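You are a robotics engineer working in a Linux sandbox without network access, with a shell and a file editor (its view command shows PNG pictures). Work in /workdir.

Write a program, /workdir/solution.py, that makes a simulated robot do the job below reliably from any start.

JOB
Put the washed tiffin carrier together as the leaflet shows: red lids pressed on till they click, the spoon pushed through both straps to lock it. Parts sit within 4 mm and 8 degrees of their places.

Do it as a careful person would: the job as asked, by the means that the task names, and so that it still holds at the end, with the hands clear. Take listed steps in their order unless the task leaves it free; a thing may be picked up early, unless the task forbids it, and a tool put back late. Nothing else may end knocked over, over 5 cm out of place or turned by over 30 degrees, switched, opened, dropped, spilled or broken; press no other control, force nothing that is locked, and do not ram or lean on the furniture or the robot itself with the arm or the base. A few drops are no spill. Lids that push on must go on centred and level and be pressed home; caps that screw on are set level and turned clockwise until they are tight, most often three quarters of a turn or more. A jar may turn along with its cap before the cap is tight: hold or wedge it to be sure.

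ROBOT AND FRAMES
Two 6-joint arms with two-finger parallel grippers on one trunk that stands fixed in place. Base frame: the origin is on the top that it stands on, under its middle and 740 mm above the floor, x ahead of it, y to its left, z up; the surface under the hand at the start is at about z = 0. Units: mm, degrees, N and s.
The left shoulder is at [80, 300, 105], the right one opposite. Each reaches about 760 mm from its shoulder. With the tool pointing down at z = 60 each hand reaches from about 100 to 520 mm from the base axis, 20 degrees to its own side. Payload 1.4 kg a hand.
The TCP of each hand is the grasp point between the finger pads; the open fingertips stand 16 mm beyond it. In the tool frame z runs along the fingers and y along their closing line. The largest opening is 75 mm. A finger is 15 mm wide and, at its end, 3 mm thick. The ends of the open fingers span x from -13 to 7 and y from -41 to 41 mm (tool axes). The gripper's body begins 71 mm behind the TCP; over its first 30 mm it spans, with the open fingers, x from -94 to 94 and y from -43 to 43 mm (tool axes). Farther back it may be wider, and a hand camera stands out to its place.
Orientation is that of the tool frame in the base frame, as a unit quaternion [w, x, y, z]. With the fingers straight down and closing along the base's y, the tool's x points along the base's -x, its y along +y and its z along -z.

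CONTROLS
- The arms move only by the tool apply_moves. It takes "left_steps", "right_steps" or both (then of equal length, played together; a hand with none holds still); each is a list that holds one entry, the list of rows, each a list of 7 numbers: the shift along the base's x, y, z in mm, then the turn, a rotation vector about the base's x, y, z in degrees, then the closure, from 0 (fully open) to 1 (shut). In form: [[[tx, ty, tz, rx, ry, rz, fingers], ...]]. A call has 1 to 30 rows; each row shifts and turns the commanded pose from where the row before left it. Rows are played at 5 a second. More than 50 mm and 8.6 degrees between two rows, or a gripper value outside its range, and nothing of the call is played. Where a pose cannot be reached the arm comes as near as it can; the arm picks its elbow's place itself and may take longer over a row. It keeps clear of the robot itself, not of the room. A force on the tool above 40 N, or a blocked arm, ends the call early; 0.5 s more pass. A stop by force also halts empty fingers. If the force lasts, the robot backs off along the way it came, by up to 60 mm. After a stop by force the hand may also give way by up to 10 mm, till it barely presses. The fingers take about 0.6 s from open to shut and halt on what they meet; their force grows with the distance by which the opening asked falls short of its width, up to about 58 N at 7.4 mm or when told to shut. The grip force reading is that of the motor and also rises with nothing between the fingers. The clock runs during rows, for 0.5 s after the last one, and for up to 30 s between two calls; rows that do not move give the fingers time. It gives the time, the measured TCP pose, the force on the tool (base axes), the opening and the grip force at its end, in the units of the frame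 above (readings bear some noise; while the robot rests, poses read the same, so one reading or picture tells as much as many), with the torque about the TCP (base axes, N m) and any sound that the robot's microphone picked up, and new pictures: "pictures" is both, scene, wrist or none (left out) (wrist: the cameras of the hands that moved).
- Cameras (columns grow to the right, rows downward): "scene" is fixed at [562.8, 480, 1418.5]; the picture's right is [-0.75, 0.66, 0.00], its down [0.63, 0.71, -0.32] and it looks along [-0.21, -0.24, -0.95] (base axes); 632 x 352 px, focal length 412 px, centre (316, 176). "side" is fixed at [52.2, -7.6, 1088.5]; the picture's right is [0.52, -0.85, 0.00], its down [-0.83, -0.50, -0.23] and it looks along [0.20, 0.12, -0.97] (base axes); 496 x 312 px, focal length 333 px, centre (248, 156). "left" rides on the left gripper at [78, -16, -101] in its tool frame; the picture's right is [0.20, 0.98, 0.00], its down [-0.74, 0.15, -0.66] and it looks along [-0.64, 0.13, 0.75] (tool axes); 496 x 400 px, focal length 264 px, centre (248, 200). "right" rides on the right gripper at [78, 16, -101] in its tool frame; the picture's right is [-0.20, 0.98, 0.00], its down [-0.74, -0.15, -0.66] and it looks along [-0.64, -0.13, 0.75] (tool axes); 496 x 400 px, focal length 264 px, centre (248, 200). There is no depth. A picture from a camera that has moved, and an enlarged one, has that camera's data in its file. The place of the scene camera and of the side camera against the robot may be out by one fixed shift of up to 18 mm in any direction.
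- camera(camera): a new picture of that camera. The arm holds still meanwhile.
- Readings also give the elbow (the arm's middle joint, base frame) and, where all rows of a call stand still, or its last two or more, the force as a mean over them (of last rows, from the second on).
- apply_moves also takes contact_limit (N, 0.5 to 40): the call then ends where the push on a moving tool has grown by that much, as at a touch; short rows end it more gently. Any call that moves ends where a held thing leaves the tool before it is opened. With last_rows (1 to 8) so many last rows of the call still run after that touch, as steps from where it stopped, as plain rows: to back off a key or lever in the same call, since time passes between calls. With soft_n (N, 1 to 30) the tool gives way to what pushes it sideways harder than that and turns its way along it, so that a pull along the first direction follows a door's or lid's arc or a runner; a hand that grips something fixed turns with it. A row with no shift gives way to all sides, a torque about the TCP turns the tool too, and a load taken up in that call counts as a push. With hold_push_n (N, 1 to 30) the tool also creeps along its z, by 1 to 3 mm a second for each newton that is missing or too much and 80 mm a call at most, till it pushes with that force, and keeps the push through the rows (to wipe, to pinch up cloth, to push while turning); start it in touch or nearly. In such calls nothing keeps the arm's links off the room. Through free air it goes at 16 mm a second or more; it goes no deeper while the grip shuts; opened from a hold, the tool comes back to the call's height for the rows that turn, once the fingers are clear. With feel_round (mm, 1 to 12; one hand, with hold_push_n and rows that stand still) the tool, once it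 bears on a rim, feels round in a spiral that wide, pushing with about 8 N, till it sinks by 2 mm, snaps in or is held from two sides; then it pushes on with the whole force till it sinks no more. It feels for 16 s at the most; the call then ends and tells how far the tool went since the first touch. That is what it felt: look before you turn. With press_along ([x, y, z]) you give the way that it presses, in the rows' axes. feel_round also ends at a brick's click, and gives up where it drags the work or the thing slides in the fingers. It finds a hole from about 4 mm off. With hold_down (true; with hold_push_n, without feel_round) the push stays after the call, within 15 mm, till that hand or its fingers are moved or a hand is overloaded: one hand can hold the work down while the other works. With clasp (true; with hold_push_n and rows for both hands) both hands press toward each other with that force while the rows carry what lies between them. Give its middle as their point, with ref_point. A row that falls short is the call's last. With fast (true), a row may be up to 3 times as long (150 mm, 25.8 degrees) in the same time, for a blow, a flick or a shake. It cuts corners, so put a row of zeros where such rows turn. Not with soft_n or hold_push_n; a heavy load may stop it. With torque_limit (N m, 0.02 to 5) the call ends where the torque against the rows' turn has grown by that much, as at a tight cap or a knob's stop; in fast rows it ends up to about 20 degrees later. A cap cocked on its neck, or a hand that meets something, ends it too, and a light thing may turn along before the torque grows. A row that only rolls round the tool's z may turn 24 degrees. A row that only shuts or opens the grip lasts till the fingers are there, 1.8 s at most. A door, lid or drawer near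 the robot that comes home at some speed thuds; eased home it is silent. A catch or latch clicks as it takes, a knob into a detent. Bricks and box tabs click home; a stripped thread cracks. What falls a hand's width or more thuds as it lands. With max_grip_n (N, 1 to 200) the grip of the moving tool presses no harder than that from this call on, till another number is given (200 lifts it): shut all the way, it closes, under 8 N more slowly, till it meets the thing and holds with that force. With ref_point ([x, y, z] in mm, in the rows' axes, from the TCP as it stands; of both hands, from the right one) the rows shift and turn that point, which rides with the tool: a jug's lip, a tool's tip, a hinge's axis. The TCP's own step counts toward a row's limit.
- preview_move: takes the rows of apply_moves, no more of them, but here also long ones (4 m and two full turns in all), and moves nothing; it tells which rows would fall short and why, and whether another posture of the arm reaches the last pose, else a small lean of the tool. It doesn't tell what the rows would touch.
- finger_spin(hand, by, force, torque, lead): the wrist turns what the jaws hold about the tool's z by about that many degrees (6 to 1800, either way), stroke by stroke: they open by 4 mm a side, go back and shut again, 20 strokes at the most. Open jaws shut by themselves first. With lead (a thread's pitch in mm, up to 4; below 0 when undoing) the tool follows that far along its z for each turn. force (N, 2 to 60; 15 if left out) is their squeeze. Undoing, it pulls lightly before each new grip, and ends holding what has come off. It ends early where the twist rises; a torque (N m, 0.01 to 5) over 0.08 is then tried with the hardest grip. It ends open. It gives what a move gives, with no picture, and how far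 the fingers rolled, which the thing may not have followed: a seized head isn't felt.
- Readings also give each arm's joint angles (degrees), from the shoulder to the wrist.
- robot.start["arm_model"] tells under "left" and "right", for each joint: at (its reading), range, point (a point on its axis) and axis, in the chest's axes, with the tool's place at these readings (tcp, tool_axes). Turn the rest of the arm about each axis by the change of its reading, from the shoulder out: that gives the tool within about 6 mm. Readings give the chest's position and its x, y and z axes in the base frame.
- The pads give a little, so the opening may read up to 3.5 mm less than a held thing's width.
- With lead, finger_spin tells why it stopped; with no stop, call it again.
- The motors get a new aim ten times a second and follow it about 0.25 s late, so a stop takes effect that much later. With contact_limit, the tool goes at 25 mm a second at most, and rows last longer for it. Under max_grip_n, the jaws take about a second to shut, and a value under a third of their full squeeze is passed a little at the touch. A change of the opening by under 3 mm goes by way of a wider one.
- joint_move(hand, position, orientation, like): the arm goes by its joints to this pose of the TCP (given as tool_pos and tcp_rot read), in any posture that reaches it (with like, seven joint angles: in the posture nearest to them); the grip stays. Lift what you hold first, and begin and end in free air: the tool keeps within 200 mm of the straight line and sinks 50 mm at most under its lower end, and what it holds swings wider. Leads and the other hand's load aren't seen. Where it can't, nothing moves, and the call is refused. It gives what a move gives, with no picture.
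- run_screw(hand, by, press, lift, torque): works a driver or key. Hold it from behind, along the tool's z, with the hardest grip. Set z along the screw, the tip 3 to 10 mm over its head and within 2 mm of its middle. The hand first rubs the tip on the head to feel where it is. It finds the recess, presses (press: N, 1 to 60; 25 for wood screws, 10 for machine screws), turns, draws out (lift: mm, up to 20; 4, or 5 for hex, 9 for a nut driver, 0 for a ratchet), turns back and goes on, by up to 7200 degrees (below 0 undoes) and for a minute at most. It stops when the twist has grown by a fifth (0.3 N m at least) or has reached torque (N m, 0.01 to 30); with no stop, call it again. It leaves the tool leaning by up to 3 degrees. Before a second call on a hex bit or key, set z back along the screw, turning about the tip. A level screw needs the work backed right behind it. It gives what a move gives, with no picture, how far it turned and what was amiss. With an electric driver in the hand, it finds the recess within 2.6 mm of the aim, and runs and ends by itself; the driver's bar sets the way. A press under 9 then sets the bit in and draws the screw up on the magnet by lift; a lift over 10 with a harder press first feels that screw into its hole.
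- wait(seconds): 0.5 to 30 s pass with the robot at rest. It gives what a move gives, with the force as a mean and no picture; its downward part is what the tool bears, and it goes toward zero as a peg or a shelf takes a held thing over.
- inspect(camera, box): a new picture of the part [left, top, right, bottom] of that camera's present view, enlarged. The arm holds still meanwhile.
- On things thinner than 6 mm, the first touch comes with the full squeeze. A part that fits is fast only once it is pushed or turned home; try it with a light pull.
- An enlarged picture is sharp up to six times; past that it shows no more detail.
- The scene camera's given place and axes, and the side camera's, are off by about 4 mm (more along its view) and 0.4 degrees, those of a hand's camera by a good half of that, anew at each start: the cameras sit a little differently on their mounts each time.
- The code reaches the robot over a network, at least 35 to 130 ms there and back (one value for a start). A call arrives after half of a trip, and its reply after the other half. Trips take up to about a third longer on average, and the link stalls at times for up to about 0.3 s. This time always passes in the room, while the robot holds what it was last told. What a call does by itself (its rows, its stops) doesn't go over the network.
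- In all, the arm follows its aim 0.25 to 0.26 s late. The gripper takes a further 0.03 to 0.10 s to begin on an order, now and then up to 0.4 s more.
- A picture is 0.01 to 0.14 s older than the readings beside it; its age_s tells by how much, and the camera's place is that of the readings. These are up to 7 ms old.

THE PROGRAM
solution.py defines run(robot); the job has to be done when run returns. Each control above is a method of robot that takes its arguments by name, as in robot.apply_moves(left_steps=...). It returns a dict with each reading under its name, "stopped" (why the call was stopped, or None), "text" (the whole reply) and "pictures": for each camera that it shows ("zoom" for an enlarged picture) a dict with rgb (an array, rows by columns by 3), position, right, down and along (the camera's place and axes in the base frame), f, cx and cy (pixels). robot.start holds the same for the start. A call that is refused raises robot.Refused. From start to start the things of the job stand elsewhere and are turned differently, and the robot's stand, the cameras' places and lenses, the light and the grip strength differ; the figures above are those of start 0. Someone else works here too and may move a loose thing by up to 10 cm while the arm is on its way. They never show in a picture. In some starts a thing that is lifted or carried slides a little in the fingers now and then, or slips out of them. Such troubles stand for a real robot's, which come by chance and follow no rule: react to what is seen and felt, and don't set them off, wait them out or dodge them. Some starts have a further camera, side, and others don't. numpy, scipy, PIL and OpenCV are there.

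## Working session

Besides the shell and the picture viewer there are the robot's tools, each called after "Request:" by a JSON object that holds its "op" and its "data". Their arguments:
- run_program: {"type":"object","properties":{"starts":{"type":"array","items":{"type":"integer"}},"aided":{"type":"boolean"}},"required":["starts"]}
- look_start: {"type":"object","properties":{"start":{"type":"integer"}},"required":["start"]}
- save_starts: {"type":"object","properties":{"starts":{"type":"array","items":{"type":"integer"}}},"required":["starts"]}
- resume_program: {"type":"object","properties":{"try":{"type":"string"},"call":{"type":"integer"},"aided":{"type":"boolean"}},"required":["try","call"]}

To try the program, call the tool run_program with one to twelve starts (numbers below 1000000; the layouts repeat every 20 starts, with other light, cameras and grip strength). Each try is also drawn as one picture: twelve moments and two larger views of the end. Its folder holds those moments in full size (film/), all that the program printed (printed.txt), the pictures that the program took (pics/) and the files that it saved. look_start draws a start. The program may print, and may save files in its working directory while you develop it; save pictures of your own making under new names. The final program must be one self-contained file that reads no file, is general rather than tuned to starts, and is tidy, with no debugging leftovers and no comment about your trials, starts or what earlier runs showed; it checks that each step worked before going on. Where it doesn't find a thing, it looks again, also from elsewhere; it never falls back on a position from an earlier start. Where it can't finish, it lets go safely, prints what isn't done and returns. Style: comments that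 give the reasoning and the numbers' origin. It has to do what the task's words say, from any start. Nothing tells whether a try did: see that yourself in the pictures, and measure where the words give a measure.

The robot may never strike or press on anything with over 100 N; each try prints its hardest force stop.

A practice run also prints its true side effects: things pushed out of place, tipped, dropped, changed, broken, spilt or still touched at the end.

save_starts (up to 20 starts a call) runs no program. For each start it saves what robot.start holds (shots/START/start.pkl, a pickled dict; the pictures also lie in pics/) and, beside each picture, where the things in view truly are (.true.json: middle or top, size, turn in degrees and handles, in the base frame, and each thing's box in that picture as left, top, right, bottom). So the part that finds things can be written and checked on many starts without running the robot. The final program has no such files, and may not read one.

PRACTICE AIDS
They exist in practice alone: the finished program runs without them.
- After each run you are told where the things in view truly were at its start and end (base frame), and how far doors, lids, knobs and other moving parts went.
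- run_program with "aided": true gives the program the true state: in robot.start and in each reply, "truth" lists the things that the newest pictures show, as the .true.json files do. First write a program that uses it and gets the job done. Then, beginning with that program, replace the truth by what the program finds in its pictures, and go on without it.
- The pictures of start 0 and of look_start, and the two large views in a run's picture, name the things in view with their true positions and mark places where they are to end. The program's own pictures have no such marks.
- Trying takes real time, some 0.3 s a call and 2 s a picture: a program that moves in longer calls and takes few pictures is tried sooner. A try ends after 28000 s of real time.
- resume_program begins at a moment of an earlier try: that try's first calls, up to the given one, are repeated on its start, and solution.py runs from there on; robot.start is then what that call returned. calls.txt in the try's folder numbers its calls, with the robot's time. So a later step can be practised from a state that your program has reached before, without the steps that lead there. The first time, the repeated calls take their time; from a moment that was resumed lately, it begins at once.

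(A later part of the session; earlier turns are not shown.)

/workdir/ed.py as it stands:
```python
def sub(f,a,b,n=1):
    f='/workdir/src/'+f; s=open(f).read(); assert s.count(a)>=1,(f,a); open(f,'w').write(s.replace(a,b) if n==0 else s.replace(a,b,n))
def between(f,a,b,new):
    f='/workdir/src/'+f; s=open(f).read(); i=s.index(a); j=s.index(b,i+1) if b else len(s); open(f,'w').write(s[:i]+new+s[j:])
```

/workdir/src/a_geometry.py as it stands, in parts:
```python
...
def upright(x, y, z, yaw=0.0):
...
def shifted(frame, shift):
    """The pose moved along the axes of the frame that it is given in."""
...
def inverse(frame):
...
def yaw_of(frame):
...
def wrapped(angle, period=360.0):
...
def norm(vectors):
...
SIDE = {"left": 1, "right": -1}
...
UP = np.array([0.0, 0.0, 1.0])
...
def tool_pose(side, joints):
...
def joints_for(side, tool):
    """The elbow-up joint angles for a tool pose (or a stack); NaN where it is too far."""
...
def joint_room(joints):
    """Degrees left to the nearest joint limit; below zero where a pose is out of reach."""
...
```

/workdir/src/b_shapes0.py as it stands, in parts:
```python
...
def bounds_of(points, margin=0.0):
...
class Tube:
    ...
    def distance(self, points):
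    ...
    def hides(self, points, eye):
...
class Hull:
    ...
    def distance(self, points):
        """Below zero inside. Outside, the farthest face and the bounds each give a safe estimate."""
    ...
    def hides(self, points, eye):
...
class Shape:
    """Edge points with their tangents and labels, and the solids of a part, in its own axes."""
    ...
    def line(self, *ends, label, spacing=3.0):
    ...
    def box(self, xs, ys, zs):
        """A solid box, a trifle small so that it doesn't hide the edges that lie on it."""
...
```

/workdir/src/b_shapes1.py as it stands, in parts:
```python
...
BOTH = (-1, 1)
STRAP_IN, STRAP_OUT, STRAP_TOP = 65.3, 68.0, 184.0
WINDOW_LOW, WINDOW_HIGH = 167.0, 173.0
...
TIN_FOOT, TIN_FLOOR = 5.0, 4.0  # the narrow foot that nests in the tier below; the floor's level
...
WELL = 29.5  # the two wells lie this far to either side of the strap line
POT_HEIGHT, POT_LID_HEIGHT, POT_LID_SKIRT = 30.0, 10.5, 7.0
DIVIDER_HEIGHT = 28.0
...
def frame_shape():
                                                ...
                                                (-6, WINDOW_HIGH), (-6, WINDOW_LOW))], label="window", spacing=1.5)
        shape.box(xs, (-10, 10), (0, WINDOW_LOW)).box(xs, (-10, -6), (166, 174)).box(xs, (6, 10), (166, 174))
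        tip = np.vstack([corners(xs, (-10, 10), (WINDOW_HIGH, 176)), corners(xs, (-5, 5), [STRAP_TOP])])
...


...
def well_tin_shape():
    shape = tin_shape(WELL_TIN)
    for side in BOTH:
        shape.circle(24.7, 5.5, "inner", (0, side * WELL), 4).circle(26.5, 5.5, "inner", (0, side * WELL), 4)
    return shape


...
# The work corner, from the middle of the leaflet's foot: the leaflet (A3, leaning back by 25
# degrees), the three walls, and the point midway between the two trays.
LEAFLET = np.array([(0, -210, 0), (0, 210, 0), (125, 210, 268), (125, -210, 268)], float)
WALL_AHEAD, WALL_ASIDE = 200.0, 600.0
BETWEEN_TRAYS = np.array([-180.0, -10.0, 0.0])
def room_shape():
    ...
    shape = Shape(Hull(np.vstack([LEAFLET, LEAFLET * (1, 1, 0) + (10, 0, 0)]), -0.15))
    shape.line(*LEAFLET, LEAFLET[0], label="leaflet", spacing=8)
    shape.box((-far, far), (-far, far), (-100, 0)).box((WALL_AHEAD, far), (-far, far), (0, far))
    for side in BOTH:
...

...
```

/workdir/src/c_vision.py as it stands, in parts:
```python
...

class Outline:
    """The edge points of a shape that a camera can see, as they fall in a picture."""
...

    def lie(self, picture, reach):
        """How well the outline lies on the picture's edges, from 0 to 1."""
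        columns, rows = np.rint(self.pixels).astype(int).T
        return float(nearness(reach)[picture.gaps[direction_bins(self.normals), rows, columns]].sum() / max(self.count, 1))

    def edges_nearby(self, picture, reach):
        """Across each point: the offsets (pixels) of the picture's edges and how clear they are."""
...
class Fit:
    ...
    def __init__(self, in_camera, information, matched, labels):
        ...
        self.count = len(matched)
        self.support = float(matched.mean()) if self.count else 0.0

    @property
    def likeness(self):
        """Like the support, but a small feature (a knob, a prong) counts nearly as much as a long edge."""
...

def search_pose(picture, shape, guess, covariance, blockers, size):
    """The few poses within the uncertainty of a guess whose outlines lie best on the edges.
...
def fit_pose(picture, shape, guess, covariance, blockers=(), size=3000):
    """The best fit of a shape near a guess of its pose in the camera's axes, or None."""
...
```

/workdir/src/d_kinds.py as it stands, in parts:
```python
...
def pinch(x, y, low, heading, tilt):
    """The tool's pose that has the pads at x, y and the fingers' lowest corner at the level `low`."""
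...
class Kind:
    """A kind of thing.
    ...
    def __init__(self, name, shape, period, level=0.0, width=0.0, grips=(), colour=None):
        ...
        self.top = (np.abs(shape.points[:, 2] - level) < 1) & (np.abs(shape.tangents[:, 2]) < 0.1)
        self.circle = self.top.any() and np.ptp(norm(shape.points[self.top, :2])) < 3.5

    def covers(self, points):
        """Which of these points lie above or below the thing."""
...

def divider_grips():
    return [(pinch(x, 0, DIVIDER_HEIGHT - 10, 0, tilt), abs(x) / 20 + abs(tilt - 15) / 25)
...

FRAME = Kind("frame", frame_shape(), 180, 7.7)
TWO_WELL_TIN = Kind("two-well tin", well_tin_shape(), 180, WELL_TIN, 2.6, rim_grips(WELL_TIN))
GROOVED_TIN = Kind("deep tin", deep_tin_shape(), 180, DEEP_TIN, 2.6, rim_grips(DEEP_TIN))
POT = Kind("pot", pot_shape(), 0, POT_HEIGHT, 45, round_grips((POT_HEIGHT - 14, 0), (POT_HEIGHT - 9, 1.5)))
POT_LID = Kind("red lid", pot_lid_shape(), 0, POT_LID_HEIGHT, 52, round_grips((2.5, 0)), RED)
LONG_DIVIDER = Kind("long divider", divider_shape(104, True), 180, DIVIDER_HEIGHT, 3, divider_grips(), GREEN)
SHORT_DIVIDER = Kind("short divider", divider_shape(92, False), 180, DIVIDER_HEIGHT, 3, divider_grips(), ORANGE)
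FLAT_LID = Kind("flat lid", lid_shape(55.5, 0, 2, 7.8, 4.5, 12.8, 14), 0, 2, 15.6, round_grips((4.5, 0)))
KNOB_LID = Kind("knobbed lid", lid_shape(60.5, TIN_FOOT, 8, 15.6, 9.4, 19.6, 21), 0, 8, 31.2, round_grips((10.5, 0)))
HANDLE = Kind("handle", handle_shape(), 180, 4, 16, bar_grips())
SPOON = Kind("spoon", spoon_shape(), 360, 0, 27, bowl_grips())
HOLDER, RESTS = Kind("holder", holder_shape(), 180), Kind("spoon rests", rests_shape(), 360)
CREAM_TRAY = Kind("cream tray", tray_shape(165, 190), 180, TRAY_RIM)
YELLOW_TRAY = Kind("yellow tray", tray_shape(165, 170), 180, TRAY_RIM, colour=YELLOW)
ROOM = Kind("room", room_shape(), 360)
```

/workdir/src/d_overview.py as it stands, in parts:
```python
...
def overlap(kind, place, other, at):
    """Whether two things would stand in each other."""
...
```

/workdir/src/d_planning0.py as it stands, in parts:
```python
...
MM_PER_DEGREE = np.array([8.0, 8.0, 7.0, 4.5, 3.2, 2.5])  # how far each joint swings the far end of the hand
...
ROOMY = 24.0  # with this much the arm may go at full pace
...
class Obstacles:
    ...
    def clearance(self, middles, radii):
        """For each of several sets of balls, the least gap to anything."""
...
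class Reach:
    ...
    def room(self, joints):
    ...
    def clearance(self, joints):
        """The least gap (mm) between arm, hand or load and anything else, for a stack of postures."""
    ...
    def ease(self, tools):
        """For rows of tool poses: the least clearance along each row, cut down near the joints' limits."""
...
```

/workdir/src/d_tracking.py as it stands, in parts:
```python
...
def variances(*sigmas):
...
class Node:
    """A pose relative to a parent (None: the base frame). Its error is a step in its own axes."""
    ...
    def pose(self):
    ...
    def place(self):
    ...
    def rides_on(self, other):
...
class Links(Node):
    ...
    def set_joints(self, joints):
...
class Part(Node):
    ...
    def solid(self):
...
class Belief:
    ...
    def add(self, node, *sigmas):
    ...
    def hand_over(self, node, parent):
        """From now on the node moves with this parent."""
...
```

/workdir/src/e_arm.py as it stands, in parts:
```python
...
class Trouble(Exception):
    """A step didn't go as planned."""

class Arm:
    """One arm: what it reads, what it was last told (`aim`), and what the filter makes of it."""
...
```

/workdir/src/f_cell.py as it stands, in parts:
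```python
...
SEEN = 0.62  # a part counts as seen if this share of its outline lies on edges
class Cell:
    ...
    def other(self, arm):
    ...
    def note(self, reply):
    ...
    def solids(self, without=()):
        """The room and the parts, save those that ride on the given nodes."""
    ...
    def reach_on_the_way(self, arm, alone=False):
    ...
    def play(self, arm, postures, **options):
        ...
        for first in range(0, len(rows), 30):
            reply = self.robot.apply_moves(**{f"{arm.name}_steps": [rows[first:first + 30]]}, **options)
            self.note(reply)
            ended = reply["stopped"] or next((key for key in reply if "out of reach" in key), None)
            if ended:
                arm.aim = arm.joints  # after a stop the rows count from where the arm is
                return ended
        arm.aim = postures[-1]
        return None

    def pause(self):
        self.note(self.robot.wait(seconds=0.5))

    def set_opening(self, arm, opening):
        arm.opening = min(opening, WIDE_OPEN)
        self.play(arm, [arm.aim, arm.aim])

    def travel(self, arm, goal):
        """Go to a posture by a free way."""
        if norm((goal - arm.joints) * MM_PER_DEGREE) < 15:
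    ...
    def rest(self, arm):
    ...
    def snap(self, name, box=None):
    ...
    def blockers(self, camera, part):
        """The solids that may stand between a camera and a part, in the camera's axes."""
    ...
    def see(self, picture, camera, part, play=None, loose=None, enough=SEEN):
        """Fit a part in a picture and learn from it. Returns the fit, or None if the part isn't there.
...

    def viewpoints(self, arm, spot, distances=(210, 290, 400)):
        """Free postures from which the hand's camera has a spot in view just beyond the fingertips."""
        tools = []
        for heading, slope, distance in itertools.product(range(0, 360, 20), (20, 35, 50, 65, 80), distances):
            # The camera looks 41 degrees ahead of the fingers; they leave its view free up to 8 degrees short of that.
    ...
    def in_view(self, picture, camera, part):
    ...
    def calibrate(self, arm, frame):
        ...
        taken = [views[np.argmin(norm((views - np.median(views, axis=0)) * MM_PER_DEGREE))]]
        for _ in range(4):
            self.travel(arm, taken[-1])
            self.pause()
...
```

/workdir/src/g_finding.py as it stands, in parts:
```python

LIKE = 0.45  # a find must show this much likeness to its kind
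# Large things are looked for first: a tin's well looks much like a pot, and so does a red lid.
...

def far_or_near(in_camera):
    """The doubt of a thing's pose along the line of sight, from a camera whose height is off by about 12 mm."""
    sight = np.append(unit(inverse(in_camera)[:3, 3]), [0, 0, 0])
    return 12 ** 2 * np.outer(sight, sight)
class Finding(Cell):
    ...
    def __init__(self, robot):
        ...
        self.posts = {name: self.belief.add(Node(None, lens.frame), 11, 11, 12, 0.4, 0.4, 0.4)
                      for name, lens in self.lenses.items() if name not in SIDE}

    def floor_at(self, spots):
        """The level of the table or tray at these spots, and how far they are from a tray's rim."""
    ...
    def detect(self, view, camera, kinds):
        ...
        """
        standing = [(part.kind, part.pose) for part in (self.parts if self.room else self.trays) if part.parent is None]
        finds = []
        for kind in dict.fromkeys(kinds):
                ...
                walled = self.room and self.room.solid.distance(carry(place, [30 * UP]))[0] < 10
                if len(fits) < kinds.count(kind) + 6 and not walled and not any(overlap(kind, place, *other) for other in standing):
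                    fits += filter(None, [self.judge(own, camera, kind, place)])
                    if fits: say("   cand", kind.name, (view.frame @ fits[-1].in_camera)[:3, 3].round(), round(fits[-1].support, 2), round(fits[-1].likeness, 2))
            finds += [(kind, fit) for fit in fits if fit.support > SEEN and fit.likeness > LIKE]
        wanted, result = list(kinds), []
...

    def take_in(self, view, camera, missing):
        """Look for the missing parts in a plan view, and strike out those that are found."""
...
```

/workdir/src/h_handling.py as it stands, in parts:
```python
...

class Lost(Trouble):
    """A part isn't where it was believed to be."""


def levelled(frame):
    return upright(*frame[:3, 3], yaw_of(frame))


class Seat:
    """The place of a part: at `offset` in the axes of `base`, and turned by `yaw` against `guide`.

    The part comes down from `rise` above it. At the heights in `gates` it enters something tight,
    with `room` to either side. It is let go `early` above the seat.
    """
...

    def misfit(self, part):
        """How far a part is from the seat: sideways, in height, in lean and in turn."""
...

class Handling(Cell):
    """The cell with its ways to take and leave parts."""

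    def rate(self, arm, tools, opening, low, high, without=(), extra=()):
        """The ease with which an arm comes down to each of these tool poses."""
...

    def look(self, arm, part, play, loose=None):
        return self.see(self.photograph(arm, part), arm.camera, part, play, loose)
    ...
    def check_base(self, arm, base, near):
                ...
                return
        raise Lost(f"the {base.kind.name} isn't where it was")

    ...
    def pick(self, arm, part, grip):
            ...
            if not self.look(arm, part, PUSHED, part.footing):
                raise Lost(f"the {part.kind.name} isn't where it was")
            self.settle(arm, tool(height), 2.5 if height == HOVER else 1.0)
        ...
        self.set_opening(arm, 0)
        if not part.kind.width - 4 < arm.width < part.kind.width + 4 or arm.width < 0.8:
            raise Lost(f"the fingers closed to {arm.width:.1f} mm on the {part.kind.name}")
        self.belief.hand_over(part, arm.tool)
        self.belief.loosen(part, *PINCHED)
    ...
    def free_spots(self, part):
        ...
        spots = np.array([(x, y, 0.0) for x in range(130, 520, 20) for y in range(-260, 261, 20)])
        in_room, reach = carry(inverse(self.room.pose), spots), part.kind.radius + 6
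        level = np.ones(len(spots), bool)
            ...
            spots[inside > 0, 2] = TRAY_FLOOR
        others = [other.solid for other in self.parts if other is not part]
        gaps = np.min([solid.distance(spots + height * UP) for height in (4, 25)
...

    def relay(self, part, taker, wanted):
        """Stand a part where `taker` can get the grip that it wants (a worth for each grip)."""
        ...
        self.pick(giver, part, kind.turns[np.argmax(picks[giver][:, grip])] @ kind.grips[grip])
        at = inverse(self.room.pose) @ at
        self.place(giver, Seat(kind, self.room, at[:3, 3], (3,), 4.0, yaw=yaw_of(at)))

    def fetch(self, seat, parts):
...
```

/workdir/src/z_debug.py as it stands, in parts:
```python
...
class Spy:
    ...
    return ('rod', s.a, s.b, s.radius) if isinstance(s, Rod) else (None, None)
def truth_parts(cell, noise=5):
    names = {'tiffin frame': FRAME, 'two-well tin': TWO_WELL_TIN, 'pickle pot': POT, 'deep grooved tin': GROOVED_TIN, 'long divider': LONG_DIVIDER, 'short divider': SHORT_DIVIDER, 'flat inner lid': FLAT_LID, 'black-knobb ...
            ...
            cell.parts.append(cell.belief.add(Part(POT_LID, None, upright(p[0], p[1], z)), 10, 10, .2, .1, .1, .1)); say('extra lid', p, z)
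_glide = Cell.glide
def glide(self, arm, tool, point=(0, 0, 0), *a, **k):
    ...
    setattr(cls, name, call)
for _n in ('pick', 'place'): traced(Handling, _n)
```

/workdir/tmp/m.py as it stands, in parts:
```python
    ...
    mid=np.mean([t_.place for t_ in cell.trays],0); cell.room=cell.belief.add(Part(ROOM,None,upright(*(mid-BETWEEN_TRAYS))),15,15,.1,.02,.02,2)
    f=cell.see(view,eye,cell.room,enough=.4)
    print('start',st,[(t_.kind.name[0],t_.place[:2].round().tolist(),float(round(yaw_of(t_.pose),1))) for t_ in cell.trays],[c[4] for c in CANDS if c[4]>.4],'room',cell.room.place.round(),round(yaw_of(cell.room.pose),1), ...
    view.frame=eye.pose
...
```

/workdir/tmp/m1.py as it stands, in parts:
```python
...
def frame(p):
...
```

```bash
cd /workdir && python3 - <<'EOF'
from ed import *
between('c_vision.py','    def lie(self','    def edges_nearby','''    def lie(self, picture, reach):
        """How well the outline lies near clear edges, from 0 to 1."""
        return balanced(self.edges_nearby(picture, reach)[1].max(axis=1), self.labels) if self.count else 0.0

''')
between('c_vision.py','''    @property
    def likeness''','def search_pose','''
''')
sub('c_vision.py','''        self.support = float(matched.mean()) if self.count else 0.0
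''','''        self.support, self.likeness = float(matched.mean()), balanced(matched, labels)
''')
sub('c_vision.py','''class Outline:''','''def balanced(values, labels):
    """A mean over edge points in which a small feature (a knob, a prong) counts nearly as much as a long edge."""
    _, feature, counts = np.unique(labels, return_inverse=True, return_counts=True)
    return float(np.average(values, weights=np.minimum(counts, 20)[feature] / counts[feature]))


class Outline:''')
sub('b_shapes1.py','''        shape.box(xs, (-10, 10), (0, WINDOW_LOW))''','''        for side in BOTH:
            shape.line((end * 60, side * 10, 4), (end * STRAP_OUT, side * 10, 4), label="foot", spacing=1.5)
        shape.box(xs, (-10, 10), (0, WINDOW_LOW))''')
sub('d_kinds.py','''        self.circle = self.top.any() and np.ptp(norm(shape.points[self.top, :2])) < 3.5
''','''        radii = norm(shape.points[:, :2])
        self.circle = self.top.any() and np.ptp(radii[self.top]) < 3.5
        if self.circle:
            self.top &= radii > radii[self.top].max() - 0.5  # an inner edge may be lost in glare
''')
sub('g_finding.py','kinds.count(kind) + 6','kinds.count(kind) + (11 if kind.circle else 6)')
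sub('g_finding.py','''            finds += [(kind, fit) for fit in fits if fit.support > SEEN and fit.likeness > LIKE]''','''            finds += [(kind, fit) for fit in fits if fit.likeness > (0.72 if kind in (POT, SPOON) else LIKE)]''')
sub('g_finding.py','LIKE = 0.45','LIKE = 0.56')
EOF
python3 - <<'EOF'
s=open('/workdir/tmp/m.py').read()
s=s.replace("""    f=cell.see(view,eye,cell.room,enough=.4)
""","""    view.frame=eye.pose; f=fit_pose(view,ROOM.shape,inverse(view.frame)@cell.room.pose,variances(15,15,1,.4,.4,2)+far_or_near(inverse(view.frame)@cell.room.pose),cell.blockers(eye,cell.room)); cell.room.local=upright(*(view.frame@f.in_camera)[:2,3],0,yaw_of(view.frame@f.in_camera)); print((view.frame@f.in_camera)[:3,3]-mid+BETWEEN_TRAYS)
""")
open('/workdir/tmp/m.py','w').write(s)
EOF
python3 tmp/m.py 0 1 2 3 4 5 6 7 8 9 10 2>&1 | sed -e 's/ \*\?[0-9]*\/[1-4][0-9]\b//g' | cut -c1-700
```

```text
[  2.97  -2.88 -25.32]
start 0 [('y', [387.0, 411.0], -0.7), ('c', [387.0, -128.0], -180.0)] [0.93, 0.95, 0.62, 0.61, 0.53, 0.56, 0.51, 0.47] room [570. 149.   0.] 0.0 0.85 cam [0. 0. 4.]
 | frame *88/82 | two-we *77/75 *80/79 | deep t *72/73 | pot *93/90 *88/81 *85/81 *92/89 77/80 | red li *99/99 99/99 *99/99 MISSING | long d *86/86 | short  *74/74 | flat l *92/84 | knobbe 68/56 *100/100 65/52 | handle *84/83 | spoon *92/91 77/58 84/57 7.6s err 16..22
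[19.81 -1.32 -4.11]
start 1 [('y', [371.0, 401.0], -0.2), ('c', [372.0, -137.0], 0.1)] [0.68, 0.96, 0.65, 0.57, 0.54, 0.54, 0.59, 0.57] room [571. 140.   0.] -0.2 0.9 cam [-0. -0.  2.]
 | frame *80/73 | two-we *79/78 *77/77 | deep t *73/69 | pot *91/87 *88/83 *93/93 *95/96 | red li *100/100 *98/98 98/98 99/99 | long d *64/64 | short  *57/57 | flat l 69/51 *78/76 | knobbe 62/50 *89/91 65/58 | handle *77/77 | spoon *89/85 74/51 79/59 75/58 7.4s err 7..11
[ 33.01   3.42 -19.34]
start 2 [('y', [369.0, 413.0], -0.8), ('c', [367.0, -123.0], -0.2)] [0.69, 1.0, 0.63, 0.54, 0.58, 0.52, 0.51, 0.53] room [581. 158.   0.] -0.8 0.92 cam [ 0. -0.  0.]
 | frame *85/82 | two-we *89/87 *81/81 66/53 | deep t *77/72 63/64 | pot *87/78 *90/85 *84/78 *90/89 | red li 99/99 *100/100 *99/99 99/99 | long d *75/75 | short  *73/73 | flat l *91/84 69/51 | knobbe *91/92 64/54 71/63 | handle *86/85 | spoon *92/84 *47/54 66/59 75/61 76/51 62/50 7.4s err 3..6
[  1.83  -2.14 -30.01]
start 3 [('y', [372.0, 417.0], -0.0), ('c', [372.0, -118.0], -0.0)] [0.96, 0.5, 0.61, 0.97, 0.61, 0.53, 0.52, 0.51, 0.48, 0.47] room [554. 157.   0.] -0.1 0.9 cam [0. 0. 1.]
 | frame *86/77 | two-we *77/81 *70/71 | deep t *65/72 | pot *88/85 *92/88 *91/87 *89/90 | red li *99/99 *89/90 98/98 MISSING | long d *82/82 | short  *87/87 | flat l *93/87 73/55 70/50 | knobbe *100/100 65/50 65/50 65/51 65/51 65/51 | handle *81/80 61/51 68/50 | spoon *93/92 78/52 77/57 7.8s err 7..10
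[ 19.5  -14.02 -21.88]
start 4 [('y', [313.0, 257.0], 178.5), ('c', [310.0, -282.0], -0.2)] [0.94, 0.6, 0.52, 0.56, 0.99, 0.65, 0.63, 0.68, 0.51, 0.56, 0.5] room [511. -16.   0.] 0.6 0.96 cam [-0.  0.  1.]
 | frame *80/70 | two-we *82/81 *80/82 62/58 | deep t *74/71 | pot *94/90 *88/82 *89/86 *82/79 | red li *99/99 99/99 *98/99 98/99 | long d *85/85 *84/84 | short  *84/84 *83/83 | flat l *93/86 71/56 79/58 | knobbe *99/99 63/50 64/53 68/61 67/55 | handle *85/83 | spoon *92/89 7.5s err 8..10
[  3.13  -1.47 -33.85]
start 5 [('y', [382.0, 407.0], -180.0), ('c', [383.0, -131.0], 180.0)] [0.88, 0.53, 1.0, 0.98, 0.63, 0.63, 0.55, 0.6, 0.45] room [566. 146.   0.] 0.0 0.88 cam [0. 0. 2.]
 | frame *66/52 MISSING | two-we *80/83 *76/79 | deep t *71/73 | pot *92/88 *91/86 *89/84 *92/90 *64/54 *89/83 *61/61 79/80 | red li 100/100 99/100 *100/100 MISSING | long d *71/71 | short  *82/82 61/61 | flat l *92/85 75/57 | knobbe 69/52 *100/100 65/50 | handle *91/91 | spoon *92/94 69/53 78/58 81/62 7.3s err 11..12
[ 10.96  -8.59 -11.71]
start 6 [('y', [364.0, 409.0], 0.4), ('c', [365.0, -129.0], 0.1)] [0.82, 0.47, 1.0, 0.53, 0.56, 0.56, 0.53, 0.48, 0.51] room [555. 142.   0.] -0.5 0.99 cam [-0. -0.  1.]
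 | frame *81/74 | two-we *83/83 64/58 MISSING | deep t *76/74 | pot *96/94 *88/79 *93/89 *88/82 | red li *99/99 *99/99 99/99 99/99 | long d *83/83 *85/85 | short  *85/85 | flat l 75/50 *91/84 72/54 | knobbe 63/50 79/72 68/60 MISSING | handle *86/85 | spoon *91/88 74/60 75/61 74/57 78/63 71/52 7.8s err 2..4
[ 18.3   -3.95 -25.6 ]
start 7 [('y', [320.0, 253.0], -0.1), ('c', [320.0, -289.0], 179.9)] [0.94, 0.63, 0.49, 0.47, 1.0, 0.69, 0.65, 0.54, 0.44, 0.58] room [518. -12.   0.] -0.3 0.98 cam [-0.  0.  4.]
 | frame *77/73 | two-we *78/80 *79/77 | deep t *68/69 | pot *90/82 *92/88 *87/82 *89/91 | red li *100/100 96/97 *97/98 MISSING | long d *82/82 *82/82 | short  *84/84 | flat l *87/75 75/50 71/52 69/54 | knobbe *99/99 70/62 63/52 69/59 61/51 | handle MISSING | spoon *90/86 76/54 75/67 8.1s err 6..10
[ 22.75  10.21 -26.19]
start 8 [('y', [381.0, 402.0], -0.3), ('c', [381.0, -155.0], -0.2)] [0.89, 0.5, 0.47, 0.99, 0.53, 0.55, 0.53, 0.57, 0.48] room [584. 144.   0.] -1.0 0.97 cam [-0. -0.  6.]
 | frame *82/72 | two-we 62/54 *82/80 *79/79 | deep t *79/76 | pot *91/85 *88/80 *88/83 *87/79 | red li 99/99 *100/100 *100/100 96/97 | long d *87/87 | short  *84/84 *85/85 | flat l *90/81 67/55 | knobbe *99/99 61/52 73/66 65/56 | handle *75/65 | spoon *95/92 76/51 80/59 78/53 82/54 77/58 8.0s err 12..15
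[  4.23  -0.57 -22.68]
start 9 [('y', [328.0, 277.0], 0.5), ('c', [332.0, -263.0], -179.6)] [0.97, 0.57, 0.52, 0.51, 0.96, 0.71, 0.6, 0.53, 0.55, 0.57, 0.55] room [514.  16.   0.] 0.3 0.87 cam [ 0. -0.  0.]
 | frame *72/67 | two-we *87/85 *78/77 61/63 *79/77 | deep t *72/75 | pot *91/87 *96/94 *76/75 *70/67 *52/50 *63/68 *56/55 MISSING | red li *99/100 *100/100 100/100 MISSING | long d *75/75 | short  *86/86 | flat l *99/98 74/61 66/52 | knobbe *99/99 66/55 65/52 64/50 | handle *86/81 | spoon 77/73 66/63 76/52 71/55 68/51 WRONG(487,-177) 8.8s err 17..23
[ 25.53   2.15 -16.96]
start 10 [('y', [370.0, 406.0], 90.2), ('c', [366.0, -123.0], -179.7)] [0.59, 0.94, 0.54, 0.62, 0.59, 0.51, 0.44] room [574. 154.   0.] 0.0 0.92 cam [-0. -0.  3.]
 | frame *83/77 | two-we *83/82 66/55 *78/78 | deep t *77/73 | pot *91/87 *89/84 *85/82 *82/76 | red li *99/99 100/100 *99/99 92/94 | long d *75/75 | short  *63/63 | flat l *90/81 66/51 | knobbe *91/92 70/62 64/55 | handle *79/79 | spoon *90/83 78/59 67/54 81/65 8.5s err 4..8
```

```bash
cd /workdir && python3 - <<'EOF'
from ed import *
sub('b_shapes1.py','''    shape.line(*LEAFLET, LEAFLET[0], label="leaflet", spacing=8)
''','')
sub('b_shapes1.py','''# degrees), the three walls, and the point midway between the two trays.''','''# degrees), the three walls, and the point midway between the two trays. The corner is told from
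# the trays, so the side walls are taken 10 mm nearer than they are.''')
sub('b_shapes1.py','200.0, 600.0','200.0, 590.0')
sub('g_finding.py','(0.72 if kind in (POT, SPOON) else LIKE)','LIKE.get(kind, 0.56)')
sub('g_finding.py','''LIKE = 0.56  # a find must show this much likeness to its kind
''','''# A find must show some likeness to its kind; more if any small ring or straight edge resembles it.
LIKE = {POT: 0.72, SPOON: 0.78, HANDLE: 0.62}
''')
sub('g_finding.py','''        standing = [(part.kind, part.pose) for part in (self.parts if self.room else self.trays) if part.parent is None]
''','''        standing = [(part.kind, part.pose) for part in (self.parts if self.room else self.trays) if part.parent is None and part.kind.radius]
''')
sub('g_finding.py','''                if len(fits) < kinds.count(kind) + (11 if kind.circle else 6) and not walled and not any(overlap(kind, place, *other) for other in standing):
''','''                refuted = any(other is kind and norm(place[:2, 3] - at.place[:2]) < 20 for other, at in self.mirages)
                if len(fits) < kinds.count(kind) + (11 if kind.circle else 6) and not (
                        walled or refuted or any(overlap(kind, place, *other) for other in standing)):
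''')
sub('g_finding.py','''                      for name, lens in self.lenses.items() if name not in SIDE}
''','''                      for name, lens in self.lenses.items() if name not in SIDE}
        self.missing, self.mirages = [], []
''')
between('g_finding.py','    def take_in',None,'''    def take_in(self, view, camera):
        """Look for the missing parts in a plan view; the trays first, since they tell where the room is."""
        for group in GROUPS:
            kinds = [part.kind for part in self.missing if part.kind in group]
            for kind, fit in self.detect(view, camera, kinds) if self.room or group in GROUPS[:2] else ():
                part = next(part for part in self.missing if part.kind is kind)
                self.enter_find(part, camera, fit)
                self.missing.remove(part)
                self.parts += [other for other in self.everything if other.rides_on(part) and self.room]
                self.trays += [part] * (not self.room)
                view.frame = camera.pose
                say("found", kind.name, part.place.round(), round(yaw_of(part.pose)), round(fit.likeness, 2))
            if len(self.trays) == 2 and not self.room:
                yellow, cream = self.trays
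                yaw = np.mean([wrapped(yaw_of(tray.pose), 90) for tray in self.trays])
                corner = upright(*(yellow.place + cream.place) / 2, yaw) @ pose(-BETWEEN_TRAYS)
                self.room = Part(ROOM, yellow, inverse(yellow.pose) @ corner)

    def stand_by(self, camera, spots, weights):
        """Take the arms to where they hide least of these spots from a camera. Returns which spots show."""
        shown = np.ones(len(spots), bool)
        for arm in self.arms:
            # A held part stays low. Turning outward has to wait till the walls are known.
            postures = STANDBY[3::4] if arm.held else STANDBY if self.room else STANDBY[:4]
            postures = postures[self.reach_on_the_way(arm).clearance(postures) > ROOMY]
            present, hidden = arm.joints, []
            for joints in (*postures, present):
                arm.links.set_joints(joints)
                hidden.append(Shape(*arm.solids()).hides(spots, camera.place))
            costs = np.array(hidden) @ weights + norm((np.vstack([postures, present]) - present) * MM_PER_DEGREE) / 500
            best = int(np.argmin(costs))
            if best < len(postures):
                self.travel(arm, postures[best])
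            shown &= ~hidden[best]
        return shown

    def sweep(self, spot):
        """Look round a spot with the hand camera that gets the best view from above."""
        for arm in sorted(self.arms, key=lambda arm: (bool(arm.held), -arm.side * spot[1])):
            self.rest(self.other(arm))
            views = self.viewpoints(arm, spot, (260, 330, 400), (50, 65, 80))
            if len(views):
                heights = (tool_pose(arm.side, views) @ arm.camera.local)[:, 2, 3]
                self.travel(arm, views[np.argmax(np.minimum(heights, 300) - norm((views - arm.joints) * MM_PER_DEGREE) / 10)])
                self.pause()
                return self.take_in(*self.overlook(arm.camera, [self.snap(arm.name)] * 2, bounds_of(spot[None, :2], 200)))

    def search(self, near=None, hands=True):
        """Search for the missing parts on the whole table, or round a place.

        Each fixed camera looks twice, the second time at what the arms hid. Then the hands' cameras look.
        """
        spots = np.array([(x, y, 20.0) for x in np.arange(*TABLE[:, 0], 20) for y in np.arange(*TABLE[:, 1], 20)])
        if near is not None:
            spots = spots[norm((spots - near)[:, :2]) < 200]
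        likely = np.exp(-(norm((spots - ((330, 0, 0) if near is None else near))[:, :2]) / (520 if near is None else 130)) ** 4)
        for name, camera in self.posts.items():
            weights = likely
            for _ in range(3 if near is None else 2):
                if self.missing and weights.max() > 0.3:
                    weights = np.where(self.stand_by(camera, spots, weights), 0.1 * weights, weights)
                    self.take_in(*self.scan(name, spots))
        if hands and self.room:
            likely = likely * (self.room.solid.distance(spots) > 15)
            while self.missing and likely.max() > 0.5:
                spot = spots[np.argmax(likely)]
                likely = likely * (norm(spots - spot) > (150 if near is None else 95))
                self.sweep(spot)

    def survey(self, kinds):
        """Find the room and all the things in it."""
        self.everything = [self.belief.add(Part(kind, None, np.eye(4)), *np.zeros(6)) for kind in kinds]
        self.missing = list(self.everything)
        for arm in self.arms:
            self.rest(arm)
        self.search(hands=False)
        if not self.room:
            raise Trouble("the trays aren't seen")
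        for part in [part for part in self.parts if part.kind in FIXTURES]:
            self.parts.append(self.belief.add(Part(FIXTURES[part.kind], part, np.eye(4)), *np.zeros(6)))

    def refind(self, part, near):
        """A part, with all that stands on it, isn't where it was believed to be."""
        self.mirages.append((part.kind, Node(self.room, inverse(self.room.pose) @ part.pose)))
        self.parts = [other for other in self.parts if not other.rides_on(part)]
        self.missing.append(part)
        self.search(near)
''')
sub('g_finding.py','''

def far_or_near''','''FIXTURES = {LONG_DIVIDER: HOLDER, SHORT_DIVIDER: HOLDER, SPOON: RESTS}


def far_or_near''')
sub('f_cell.py','def viewpoints(self, arm, spot, distances=(210, 290, 400)):','def viewpoints(self, arm, spot, distances=(210, 290, 400), slopes=(20, 35, 50, 65, 80)):')
sub('f_cell.py','(20, 35, 50, 65, 80), distances):','slopes, distances):')
EOF
cat src/g_finding.py | sed -n 1,30p
```

```text
# A find must show some likeness to its kind; more if any small ring or straight edge resembles it.
LIKE = {POT: 0.72, SPOON: 0.78, HANDLE: 0.62}
# Large things are looked for first: a tin's well looks much like a pot, and so does a red lid.
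GROUPS = ((YELLOW_TRAY,), (CREAM_TRAY,), (FRAME, TWO_WELL_TIN, GROOVED_TIN, FLAT_LID, KNOB_LID),
          (POT_LID, LONG_DIVIDER, SHORT_DIVIDER, HANDLE), (POT, SPOON))
# Outward turns of an arm, times its bearings (upright, stretched up, folded), in which it may wait for a survey.
STANDBY = np.array([(-out, *bearing) for out in (0, 45, 90, -30)
                    for bearing in (REST[1:], (-10, 50, -30, 90, 90), (-10, 50, -30, 90, -90), (-32, 100, 62, 90, 0))])
FIXTURES = {LONG_DIVIDER: HOLDER, SHORT_DIVIDER: HOLDER, SPOON: RESTS}


def far_or_near(in_camera):
    """The doubt of a thing's pose along the line of sight, from a camera whose height is off by about 12 mm."""
    sight = np.append(unit(inverse(in_camera)[:3, 3]), [0, 0, 0])
    return 12 ** 2 * np.outer(sight, sight)


class Finding(Cell):
    """The cell with its ways to find things of which it doesn't know where they are."""

    def __init__(self, robot):
        super().__init__(robot)
        # The fixed cameras may be out by a shift of up to 18 mm, and by 4 mm and 0.4 degrees more.
        self.posts = {name: self.belief.add(Node(None, lens.frame), 11, 11, 12, 0.4, 0.4, 0.4)
                      for name, lens in self.lenses.items() if name not in SIDE}
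        self.missing, self.mirages = [], []

    def floor_at(self, spots):
        """The level of the table or tray at these spots, and how far they are from a tray's rim."""
```

```bash
cd /workdir && cat > tmp/sp.py <<'EOF'
import sys; sys.path.insert(0,'/workdir')
from vt import *
def room(frame,side,gx,tilt,roll,pitch,heading=180):
    g=pinch(gx,0,-6.5,heading,tilt); out=[]
    for tip in (82,66,0,-66,-88):   # where the tip is along the frame's x
        S=frame@pose((tip,0,167.5))@pose(turn=(0,-pitch,0))@pose(turn=(roll,0,0))@pose((100.5,0,0))
        out.append(joint_room(joints_for(side,S@g)))
    return np.array(out)
for name,f in (('B',(300,0,-90)),('B7',(282,1,-89)),('A',(350,150,-90)),('3',(229,152,3)),('5',(304,150,-5)),('12',(392,146,0))):
  for flip in (0,180):
    F=upright(f[0],f[1],0,f[2]+flip)
    for side in (-1,1):
      for heading in (180,0):
        line=''
        for gx in (82,55,20):
          for rolls in ((0,),(-7,7)):
            n=5 if gx>80 else 3
            r,t,ro=max((room(F,side,gx,t,ro,0,heading)[:n].min(),t,ro) for t in range(-20,65,5) for ro in rolls)
            if r>-3: line+=f' x{gx} roll{ro} t{t}: {r:.0f} |'
        if line and not (name[0]=='B' and flip): print(name,flip,'LR'[side<0],heading,line)
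EOF
python3 tmp/sp.py
```

```text
B 0 R 180  x82 roll0 t10: 1 | x82 roll7 t10: 8 | x55 roll0 t20: 3 | x55 roll7 t20: 9 | x20 roll0 t35: 7 | x20 roll7 t30: 13 |
B 0 R 0  x82 roll0 t-15: 1 | x82 roll7 t-20: 2 | x55 roll0 t-20: 3 | x55 roll7 t-20: 9 | x20 roll0 t-20: 6 | x20 roll7 t-20: 8 |
B 0 L 0  x82 roll0 t60: 38 | x82 roll7 t60: 43 | x55 roll0 t60: 48 | x55 roll7 t60: 52 | x20 roll0 t60: 55 | x20 roll7 t60: 59 |
B7 0 R 180  x82 roll0 t10: 1 | x82 roll7 t10: 7 | x55 roll0 t15: 2 | x55 roll7 t20: 9 | x20 roll0 t30: 6 | x20 roll7 t30: 13 |
B7 0 R 0  x82 roll0 t-15: 0 | x82 roll7 t-20: 1 | x55 roll0 t-20: 2 | x55 roll7 t-15: 8 | x20 roll0 t-20: 5 | x20 roll7 t-20: 7 |
B7 0 L 0  x82 roll0 t60: 42 | x82 roll7 t60: 46 | x55 roll0 t60: 52 | x55 roll7 t60: 56 | x20 roll0 t60: 57 | x20 roll7 t60: 62 |
A 0 R 180  x82 roll0 t60: 30 | x82 roll7 t55: 35 | x55 roll0 t55: 34 | x55 roll7 t55: 39 | x20 roll0 t55: 40 | x20 roll7 t50: 43 |
A 0 L 0  x82 roll0 t55: 39 | x82 roll7 t50: 43 | x55 roll0 t55: 45 | x55 roll7 t50: 50 | x20 roll0 t55: 42 | x20 roll7 t50: 46 |
A 180 L 180  x82 roll0 t0: 0 | x82 roll-7 t0: 8 | x55 roll0 t0: 0 | x55 roll-7 t0: 8 | x20 roll0 t0: 0 | x20 roll-7 t0: 8 |
A 180 L 0  x82 roll0 t5: -1 | x82 roll-7 t5: 7 | x55 roll0 t5: 0 | x55 roll-7 t5: 8 | x20 roll0 t0: 0 | x20 roll-7 t0: 8 |
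3 0 R 0  x55 roll7 t60: 13 | x20 roll0 t60: 9 | x20 roll7 t60: 26 |
3 0 L 0  x82 roll0 t55: 50 | x82 roll-7 t50: 49 | x55 roll0 t55: 54 | x55 roll-7 t50: 57 | x20 roll0 t55: 51 | x20 roll-7 t50: 53 |
3 180 L 180  x82 roll7 t0: -0 | x55 roll7 t0: -0 | x20 roll7 t-5: -0 |
3 180 L 0  x82 roll7 t-5: -0 | x55 roll7 t0: 0 | x20 roll7 t-5: -0 |
5 0 L 0  x82 roll0 t55: 55 | x82 roll7 t55: 57 | x55 roll0 t55: 65 | x55 roll-7 t55: 63 | x20 roll0 t55: 59 | x20 roll-7 t50: 61 |
5 180 L 180  x55 roll7 t5: -2 | x20 roll0 t10: -3 | x20 roll7 t15: 1 |
12 0 L 0  x82 roll0 t60: 42 | x82 roll-7 t60: 45 | x55 roll0 t60: 52 | x55 roll-7 t60: 55 | x20 roll0 t60: 63 | x20 roll-7 t60: 66 |
12 180 R 180  x55 roll-7 t45: -0 | x20 roll-7 t55: 7 |
12 180 R 0  x82 roll-7 t-20: -1 | x55 roll-7 t-20: 1 | x20 roll-7 t-20: 3 |
12 180 L 180  x82 roll0 t15: 0 | x82 roll7 t20: 5 | x55 roll0 t25: 4 | x55 roll7 t25: 9 | x20 roll0 t40: 11 | x20 roll7 t40: 17 |
12 180 L 0  x55 roll0 t-20: -0 | x55 roll7 t-20: -2 |
```

```bash
cd /workdir && python3 - <<'EOF'
from ed import *
# ---------- finding: fixtures
between('g_finding.py','    def survey',None,'''    def survey(self, kinds):
        """Find the room and all the things in it."""
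        self.missing = [self.belief.add(Part(kind, None, np.eye(4)), *np.zeros(6)) for kind in kinds]
        self.everything = self.missing + [self.belief.add(Part(FIXTURES[part.kind], part, np.eye(4)), *np.zeros(6))
                                          for part in self.missing if part.kind in FIXTURES]
        for arm in self.arms:
            self.rest(arm)
        self.search(hands=False)
        if not self.room:
            raise Trouble("the trays aren't seen")

    def leave_fixtures(self, part):
        for other in self.everything:
            if other.parent is part and other.kind in FIXTURES.values():
                self.belief.hand_over(other, None)

    def refind(self, part):
        """Search for a part that isn't where it was believed to be; what stands on it has gone with it."""
        self.leave_fixtures(part)
        self.belief.hand_over(part, None)
        self.mirages.append((part.kind, Node(self.room, inverse(self.room.pose) @ part.pose)))
        self.parts = [other for other in self.parts if not other.rides_on(part)]
        self.missing.append(part)
        self.search(part.place)

    def known(self, kind):
        """The parts of a kind that stand on the table, after a search if none is known."""
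        for attempt in range(3):
            parts = [part for part in self.parts if part.kind is kind and part.parent is None]
            if parts:
                return parts
            if attempt:
                self.mirages = []  # a close look may have been wrong to rule a place out
            if attempt < 2:
                self.search()
        raise Missing(f"the {kind.name} isn't found")
''')
sub('e_arm.py','''class Arm:''','''class Lost(Trouble):
    """A part isn't where it was believed to be."""

    def __init__(self, part):
        super().__init__(f"the {part.kind.name} isn't where it was")
        self.part = part


class Missing(Exception):
    """A part can't be found at all."""


class Arm:''')
between('h_handling.py','class Lost','def levelled','')
sub('h_handling.py','class Handling(Cell)','class Handling(Finding)')
sub('h_handling.py','''raise Lost(f"the {base.kind.name} isn't where it was")''','raise Lost(base.footing)')
sub('h_handling.py','''raise Lost(f"the {part.kind.name} isn't where it was")''','raise Lost(part)')
sub('h_handling.py','''        if not part.kind.width - 4 < arm.width < part.kind.width + 4 or arm.width < 0.8:
            raise Lost(f"the fingers closed to {arm.width:.1f} mm on the {part.kind.name}")
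''','''        if not part.kind.fills(arm.width):
            raise Trouble(f"the fingers closed to {arm.width:.1f} mm on the {part.kind.name}")
        self.leave_fixtures(part)
''')
sub('d_kinds.py','''    def covers(''','''    def fills(self, opening):
        """Whether shut fingers that stop at this opening hold the thing; the pads give by up to 3.5 mm."""
        return max(self.width - 4.5, 0.8) < opening < self.width + 4

    def covers(''')
sub('d_kinds.py','''FRAME = Kind("frame", frame_shape(), 180, 7.7)''','''FRAME = Kind("frame", frame_shape(), 180, 7.7, STRAP_OUT - STRAP_IN, strap_grips())''')
sub('d_kinds.py','''def divider_grips''','''def strap_grips():
    return [(pinch((STRAP_IN + STRAP_OUT) / 2, 0, 150, heading, tilt), abs(tilt - 30) / 20)
            for heading in (-90, 90) for tilt in (0, 10, 20, 30, 40, 50)]


def divider_grips''')
between('f_cell.py','''            reply = self.robot.apply_moves''','''    def pause''','''            try:
                reply = self.robot.apply_moves(**{f"{arm.name}_steps": [rows[first:first + 30]]}, **options)
            except self.robot.Refused as refusal:
                raise Trouble(f"the robot refused a move: {refusal}")
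            self.note(reply)
            ended = reply["stopped"] or next((key for key in reply if "out of reach" in key), None)
            # After a stop the rows count from where the arm is.
            arm.aim = arm.joints if ended else postures[:first + 30][-1]
            if ended and arm.held:
                self.pause()  # if the part has slipped out, the fingers need a moment to show it
            if arm.held and not arm.held.kind.fills(arm.width):
                part, arm.held = arm.held, None
                self.belief.hand_over(part, None)
                raise Lost(part)
            if ended:
                return ended

''')
between('f_cell.py','''        for _ in range(4):
            self.travel(arm, taken''',None,'''        sightings = 0
        for attempt in range(7):
            self.travel(arm, taken[-1])
            self.pause()
            picture = self.snap(arm.name)
            if self.see(picture, arm.camera, frame):
                sightings += 1
                for part in self.parts:
                    near = part.kind.radius and norm(part.place - arm.camera.place) < 450
                    if part is not frame and near and self.in_view(picture, arm.camera, part) > 0.7:
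                        self.see(picture, arm.camera, part, enough=0.7)
            if sightings == 4 or attempt - sightings >= 2:
                break
            taken.append(views[np.argmax(norm(views[:, None] - taken).min(axis=1))])
        if sightings < 2:
            raise Lost(frame)
''')
# ---------- seats give their ways in
sub('h_handling.py','''    def misfit(self, part):''','''    def ways(self):
        """The part's poses on each way in, and what each way costs."""
        return coming_down(self.pose @ self.kind.turns, self.early, self.rise), np.zeros(len(self.kind.turns))

    def misfit(self, part):''')
sub('h_handling.py','''class Seat:''','''def coming_down(frames, low, high):
    """For each pose, some poses straight above it."""
    heights = np.linspace(low, high, max(3, int((high - low) / 20) + 1))
    return np.stack([shifted(frames, height * UP) for height in heights], axis=-3)


class Seat:''')
between('h_handling.py','    def rate(self','    def look(self','''    def rate(self, arm, ways, grips, opening, without=()):
        """For each way of a part and each grip, the ease with which an arm follows."""
        tools = ways[:, None] @ grips[:, None]
        return self.reach(arm, opening, without, alone=True).ease(tools.reshape(-1, *tools.shape[2:])).reshape(tools.shape[:2])

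    def rate_pick(self, arm, part, at=None):
        """Ease for each turn and grip. The fingertips may come close to the floor, so they are rated a little higher."""
        ways = coming_down(levelled(part.pose if at is None else at) @ part.kind.turns, 5, HOVER)
        return self.rate(arm, ways, part.kind.grips, part.kind.width + SPARE, [part])

    def rate_seat(self, arm, seat, grips, without=()):
        ways, costs = seat.ways()
        return self.rate(arm, ways, grips, seat.kind.width + LET_GO, without) - costs[:, None]

''')
between('h_handling.py','''        in_room, reach = carry''','''        others = [''','''        spots[:, 2], from_rim = self.floor_at(spots)
        reach = part.kind.radius + 6
        level = from_rim > reach
''')
EOF
cat > src/i_job.py <<'EOF'

# ======================================================================================
# The job
# ======================================================================================

THINGS = (YELLOW_TRAY, CREAM_TRAY, FRAME, TWO_WELL_TIN, TWO_WELL_TIN, GROOVED_TIN, *[POT] * 4, *[POT_LID] * 4,
          LONG_DIVIDER, SHORT_DIVIDER, FLAT_LID, KNOB_LID, HANDLE, SPOON)


class Job(Handling):
    def clear_hands(self):
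        """Open the empty hands that are down among the things, and raise them."""
        for arm in self.arms:
            if arm.tool.place[2] < 260:
                if not arm.held and arm.opening < arm.width + 1:
                    self.set_opening(arm, arm.width + LET_GO)
                self.withdraw(arm, 40)

    def persist(self, step, *arguments):
        """Do a step; if something goes amiss, find out how things stand now and do it again."""
        trouble = None
        for attempt in range(8):
            try:
                if trouble:
                    self.clear_hands()
                    if isinstance(trouble, Lost):
                        self.refind(trouble.part)
                    elif attempt % 2 == 0:
                        self.put_down()
                return step(*arguments)
            except Trouble as error:
                trouble = error
                say("TROUBLE", error)
        raise trouble

    def put_down(self):
        """Stand a held part on the table, so that it can be taken anew."""
        for arm in self.arms:
            if arm.held:
                part = arm.held
                yaws = range(0, part.kind.period, 45) if part.kind.period else [0]
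                seats = (self.table_seat(part.kind, upright(*spot, yaw)) for spot in self.free_spots(part)[::3] for yaw in yaws)
                seat = next((seat for seat in seats if self.rate_seat(arm, seat, inverse(part.local)[None]).max() > 0), None)
                if seat is None:
                    raise Trouble(f"there is no place to put the {part.kind.name} down")
                self.place(arm, seat)

    def put(self, seat):
        def step():
            if seat.base.footing in self.missing:
                self.known(FRAME)
            arm = next((arm for arm in self.arms if arm.held), None) or self.fetch(seat, self.known(seat.kind))
            part = arm.held
            self.place(arm, seat)
            return part

        return self.persist(step)

    def put_tier(self, kind, below, frame):
        step = 4.0 if below is frame else below.kind.height - TIN_FOOT
        level = below.place[2] + step
        gates = (STRAP_TOP - level - (kind.height - 14), 6) if kind is not KNOB_LID else (6,)
        return self.put(Seat(kind, below, (0, 0, step), gates, 1.5, STRAP_TOP + 10 - level, frame))

    def fill(self, tin):
        pots = [self.put(Seat(POT, tin, (0, side * WELL, TIN_FLOOR), (3,), 2.2, 65)) for side in BOTH]
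        for pot in pots:
            self.put(Seat(POT_LID, pot, (0, 0, POT_HEIGHT - POT_LID_SKIRT), (8,), 1.2))

    def learn_arm(self, arm):
        frame = self.known(FRAME)[0]
        self.rest(self.other(arm))
        self.calibrate(arm, frame)
        return frame

    def assemble(self):
        self.survey(THINGS)
        for arm in self.arms:
            frame = self.persist(self.learn_arm, arm)
        tin = self.put_tier(TWO_WELL_TIN, frame, frame)
        self.fill(tin)
        deep = self.put_tier(GROOVED_TIN, tin, frame)
        self.put(Seat(LONG_DIVIDER, deep, (0, 0, TIN_FLOOR), (28,), 0.7, 75, early=10))
        self.put(Seat(SHORT_DIVIDER, deep, (0, 0, TIN_FLOOR), (28, 3), 0.7, 75, yaw=90))
        self.put(Seat(FLAT_LID, deep, (0, 0, TIN_FLOOR + DIVIDER_HEIGHT), (26, 3), 1.9, 80))
        tin = self.put_tier(TWO_WELL_TIN, deep, frame)
        self.fill(tin)
        lid = self.put_tier(KNOB_LID, tin, frame)
        self.put(Seat(HANDLE, frame, (0, 0, 163), (22, 3), 1.6, 40))
EOF
python3 - <<'EOF'
from ed import *
sub('h_handling.py','''        at = inverse(self.room.pose) @ at
        self.place(giver, Seat(kind, self.room, at[:3, 3], (3,), 4.0, yaw=yaw_of(at)))
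''','''        self.place(giver, self.table_seat(kind, at))
''')
sub('h_handling.py','''    def relay(self''','''    def table_seat(self, kind, place):
        in_room = inverse(self.room.pose) @ place
        return Seat(kind, self.room, in_room[:3, 3], (3,), 4.0, yaw=yaw_of(in_room))

    def relay(self''')
sub('g_finding.py','''                    if fits: say("   cand", kind.name, (view.frame @ fits[-1].in_camera)[:3, 3].round(), round(fits[-1].support, 2), round(fits[-1].likeness, 2))
''','')
between('z_debug.py','def truth_parts','_glide = ','')
sub('z_debug.py',"for _n in ('pick', 'place'): traced(Handling, _n)","""for _n in ('pick', 'place'): traced(Handling, _n)
def save_state(cell, tag):
    with open(f'state_{STATE["n"]:04d}.pkl', 'wb') as out: pickle.dump(dump(cell), out)
def dump(cell):
    nodes = cell.belief.nodes; ix = lambda n: None if n is None else nodes.index(n)
    return dict(cov=cell.belief.covariance, nodes=[(type(n).__name__, getattr(getattr(n, 'kind', None), 'name', None), ix(n.parent), n.local, getattr(n, 'errors', None), getattr(n, 'home', None)) for n in nodes],
                parts=[ix(p) for p in cell.parts], trays=[ix(p) for p in cell.trays], missing=[ix(p) for p in cell.missing], room=cell.room.local,
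                arms=[(a.aim, a.sag, a.opening, ix(a.held)) for a in cell.arms])
def restore(cell, d):
    kinds = {v.name: v for v in globals().values() if isinstance(v, Kind)}; nodes = cell.belief.nodes
    while len(nodes) < len(d['nodes']) and d['nodes'][len(nodes)][1] is None: cell.posts['side'] = cell.belief.add(Node(None, np.eye(4)), *np.zeros(6))
    cell.everything = [cell.belief.add(Part(kinds[k], None, np.eye(4)), *np.zeros(6)) for _, k, *_ in d['nodes'][len(nodes):]]
    for n, (_, _, parent, local, errors, home) in zip(nodes, d['nodes']):
        if errors is not None: n.errors, n.home = errors, home; n.set_joints(n.joints)
        else: n.parent, n.local = None if parent is None else nodes[parent], local
    cell.belief.covariance = d['cov']; cell.parts, cell.trays, cell.missing = ([nodes[k] for k in d[key]] for key in ('parts', 'trays', 'missing')); cell.room = Part(ROOM, cell.trays[0], d['room'])
    for a, (aim, sag, opening, held) in zip(cell.arms, d['arms']): a.aim, a.sag, a.opening, a.held = aim, sag, opening, None if held is None else nodes[held]
_put = Job.put
def put(self, seat):
    save_state(self, seat.kind.name); say('PUT', seat.kind.name, 'cpu', round(time.process_time())); return _put(self, seat)
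Job.put = put""")
EOF
cat > e9.py <<'EOF'
def run(robot):
    cell = Job(Spy(robot))
    try: cell.assemble()
    except Exception: say(traceback.format_exc()); print(traceback.format_exc()[-300:])
EOF
./build.sh e9.py; sed -n '/def free_spots/,/def table_seat/p' src/h_handling.py
```

```text
2327 solution.py
    def free_spots(self, part):
        """Level places with room round them, the best first."""
        spots = np.array([(x, y, 0.0) for x in range(130, 520, 20) for y in range(-260, 261, 20)])
        spots[:, 2], from_rim = self.floor_at(spots)
        reach = part.kind.radius + 6
        level = from_rim > reach
        others = [other.solid for other in self.parts if other is not part]
        gaps = np.min([solid.distance(spots + height * UP) for height in (4, 25)
                       for solid in others + self.stand + [Placed(self.room.shape.solids[0], self.room.pose)]], axis=0) - reach
        worth = np.minimum(gaps, 70) - norm(spots[:, :2] - (280, 0)) / 6
        return spots[[k for k in np.argsort(-worth) if level[k] and gaps[k] > 12]]

    def table_seat(self, kind, place):
```

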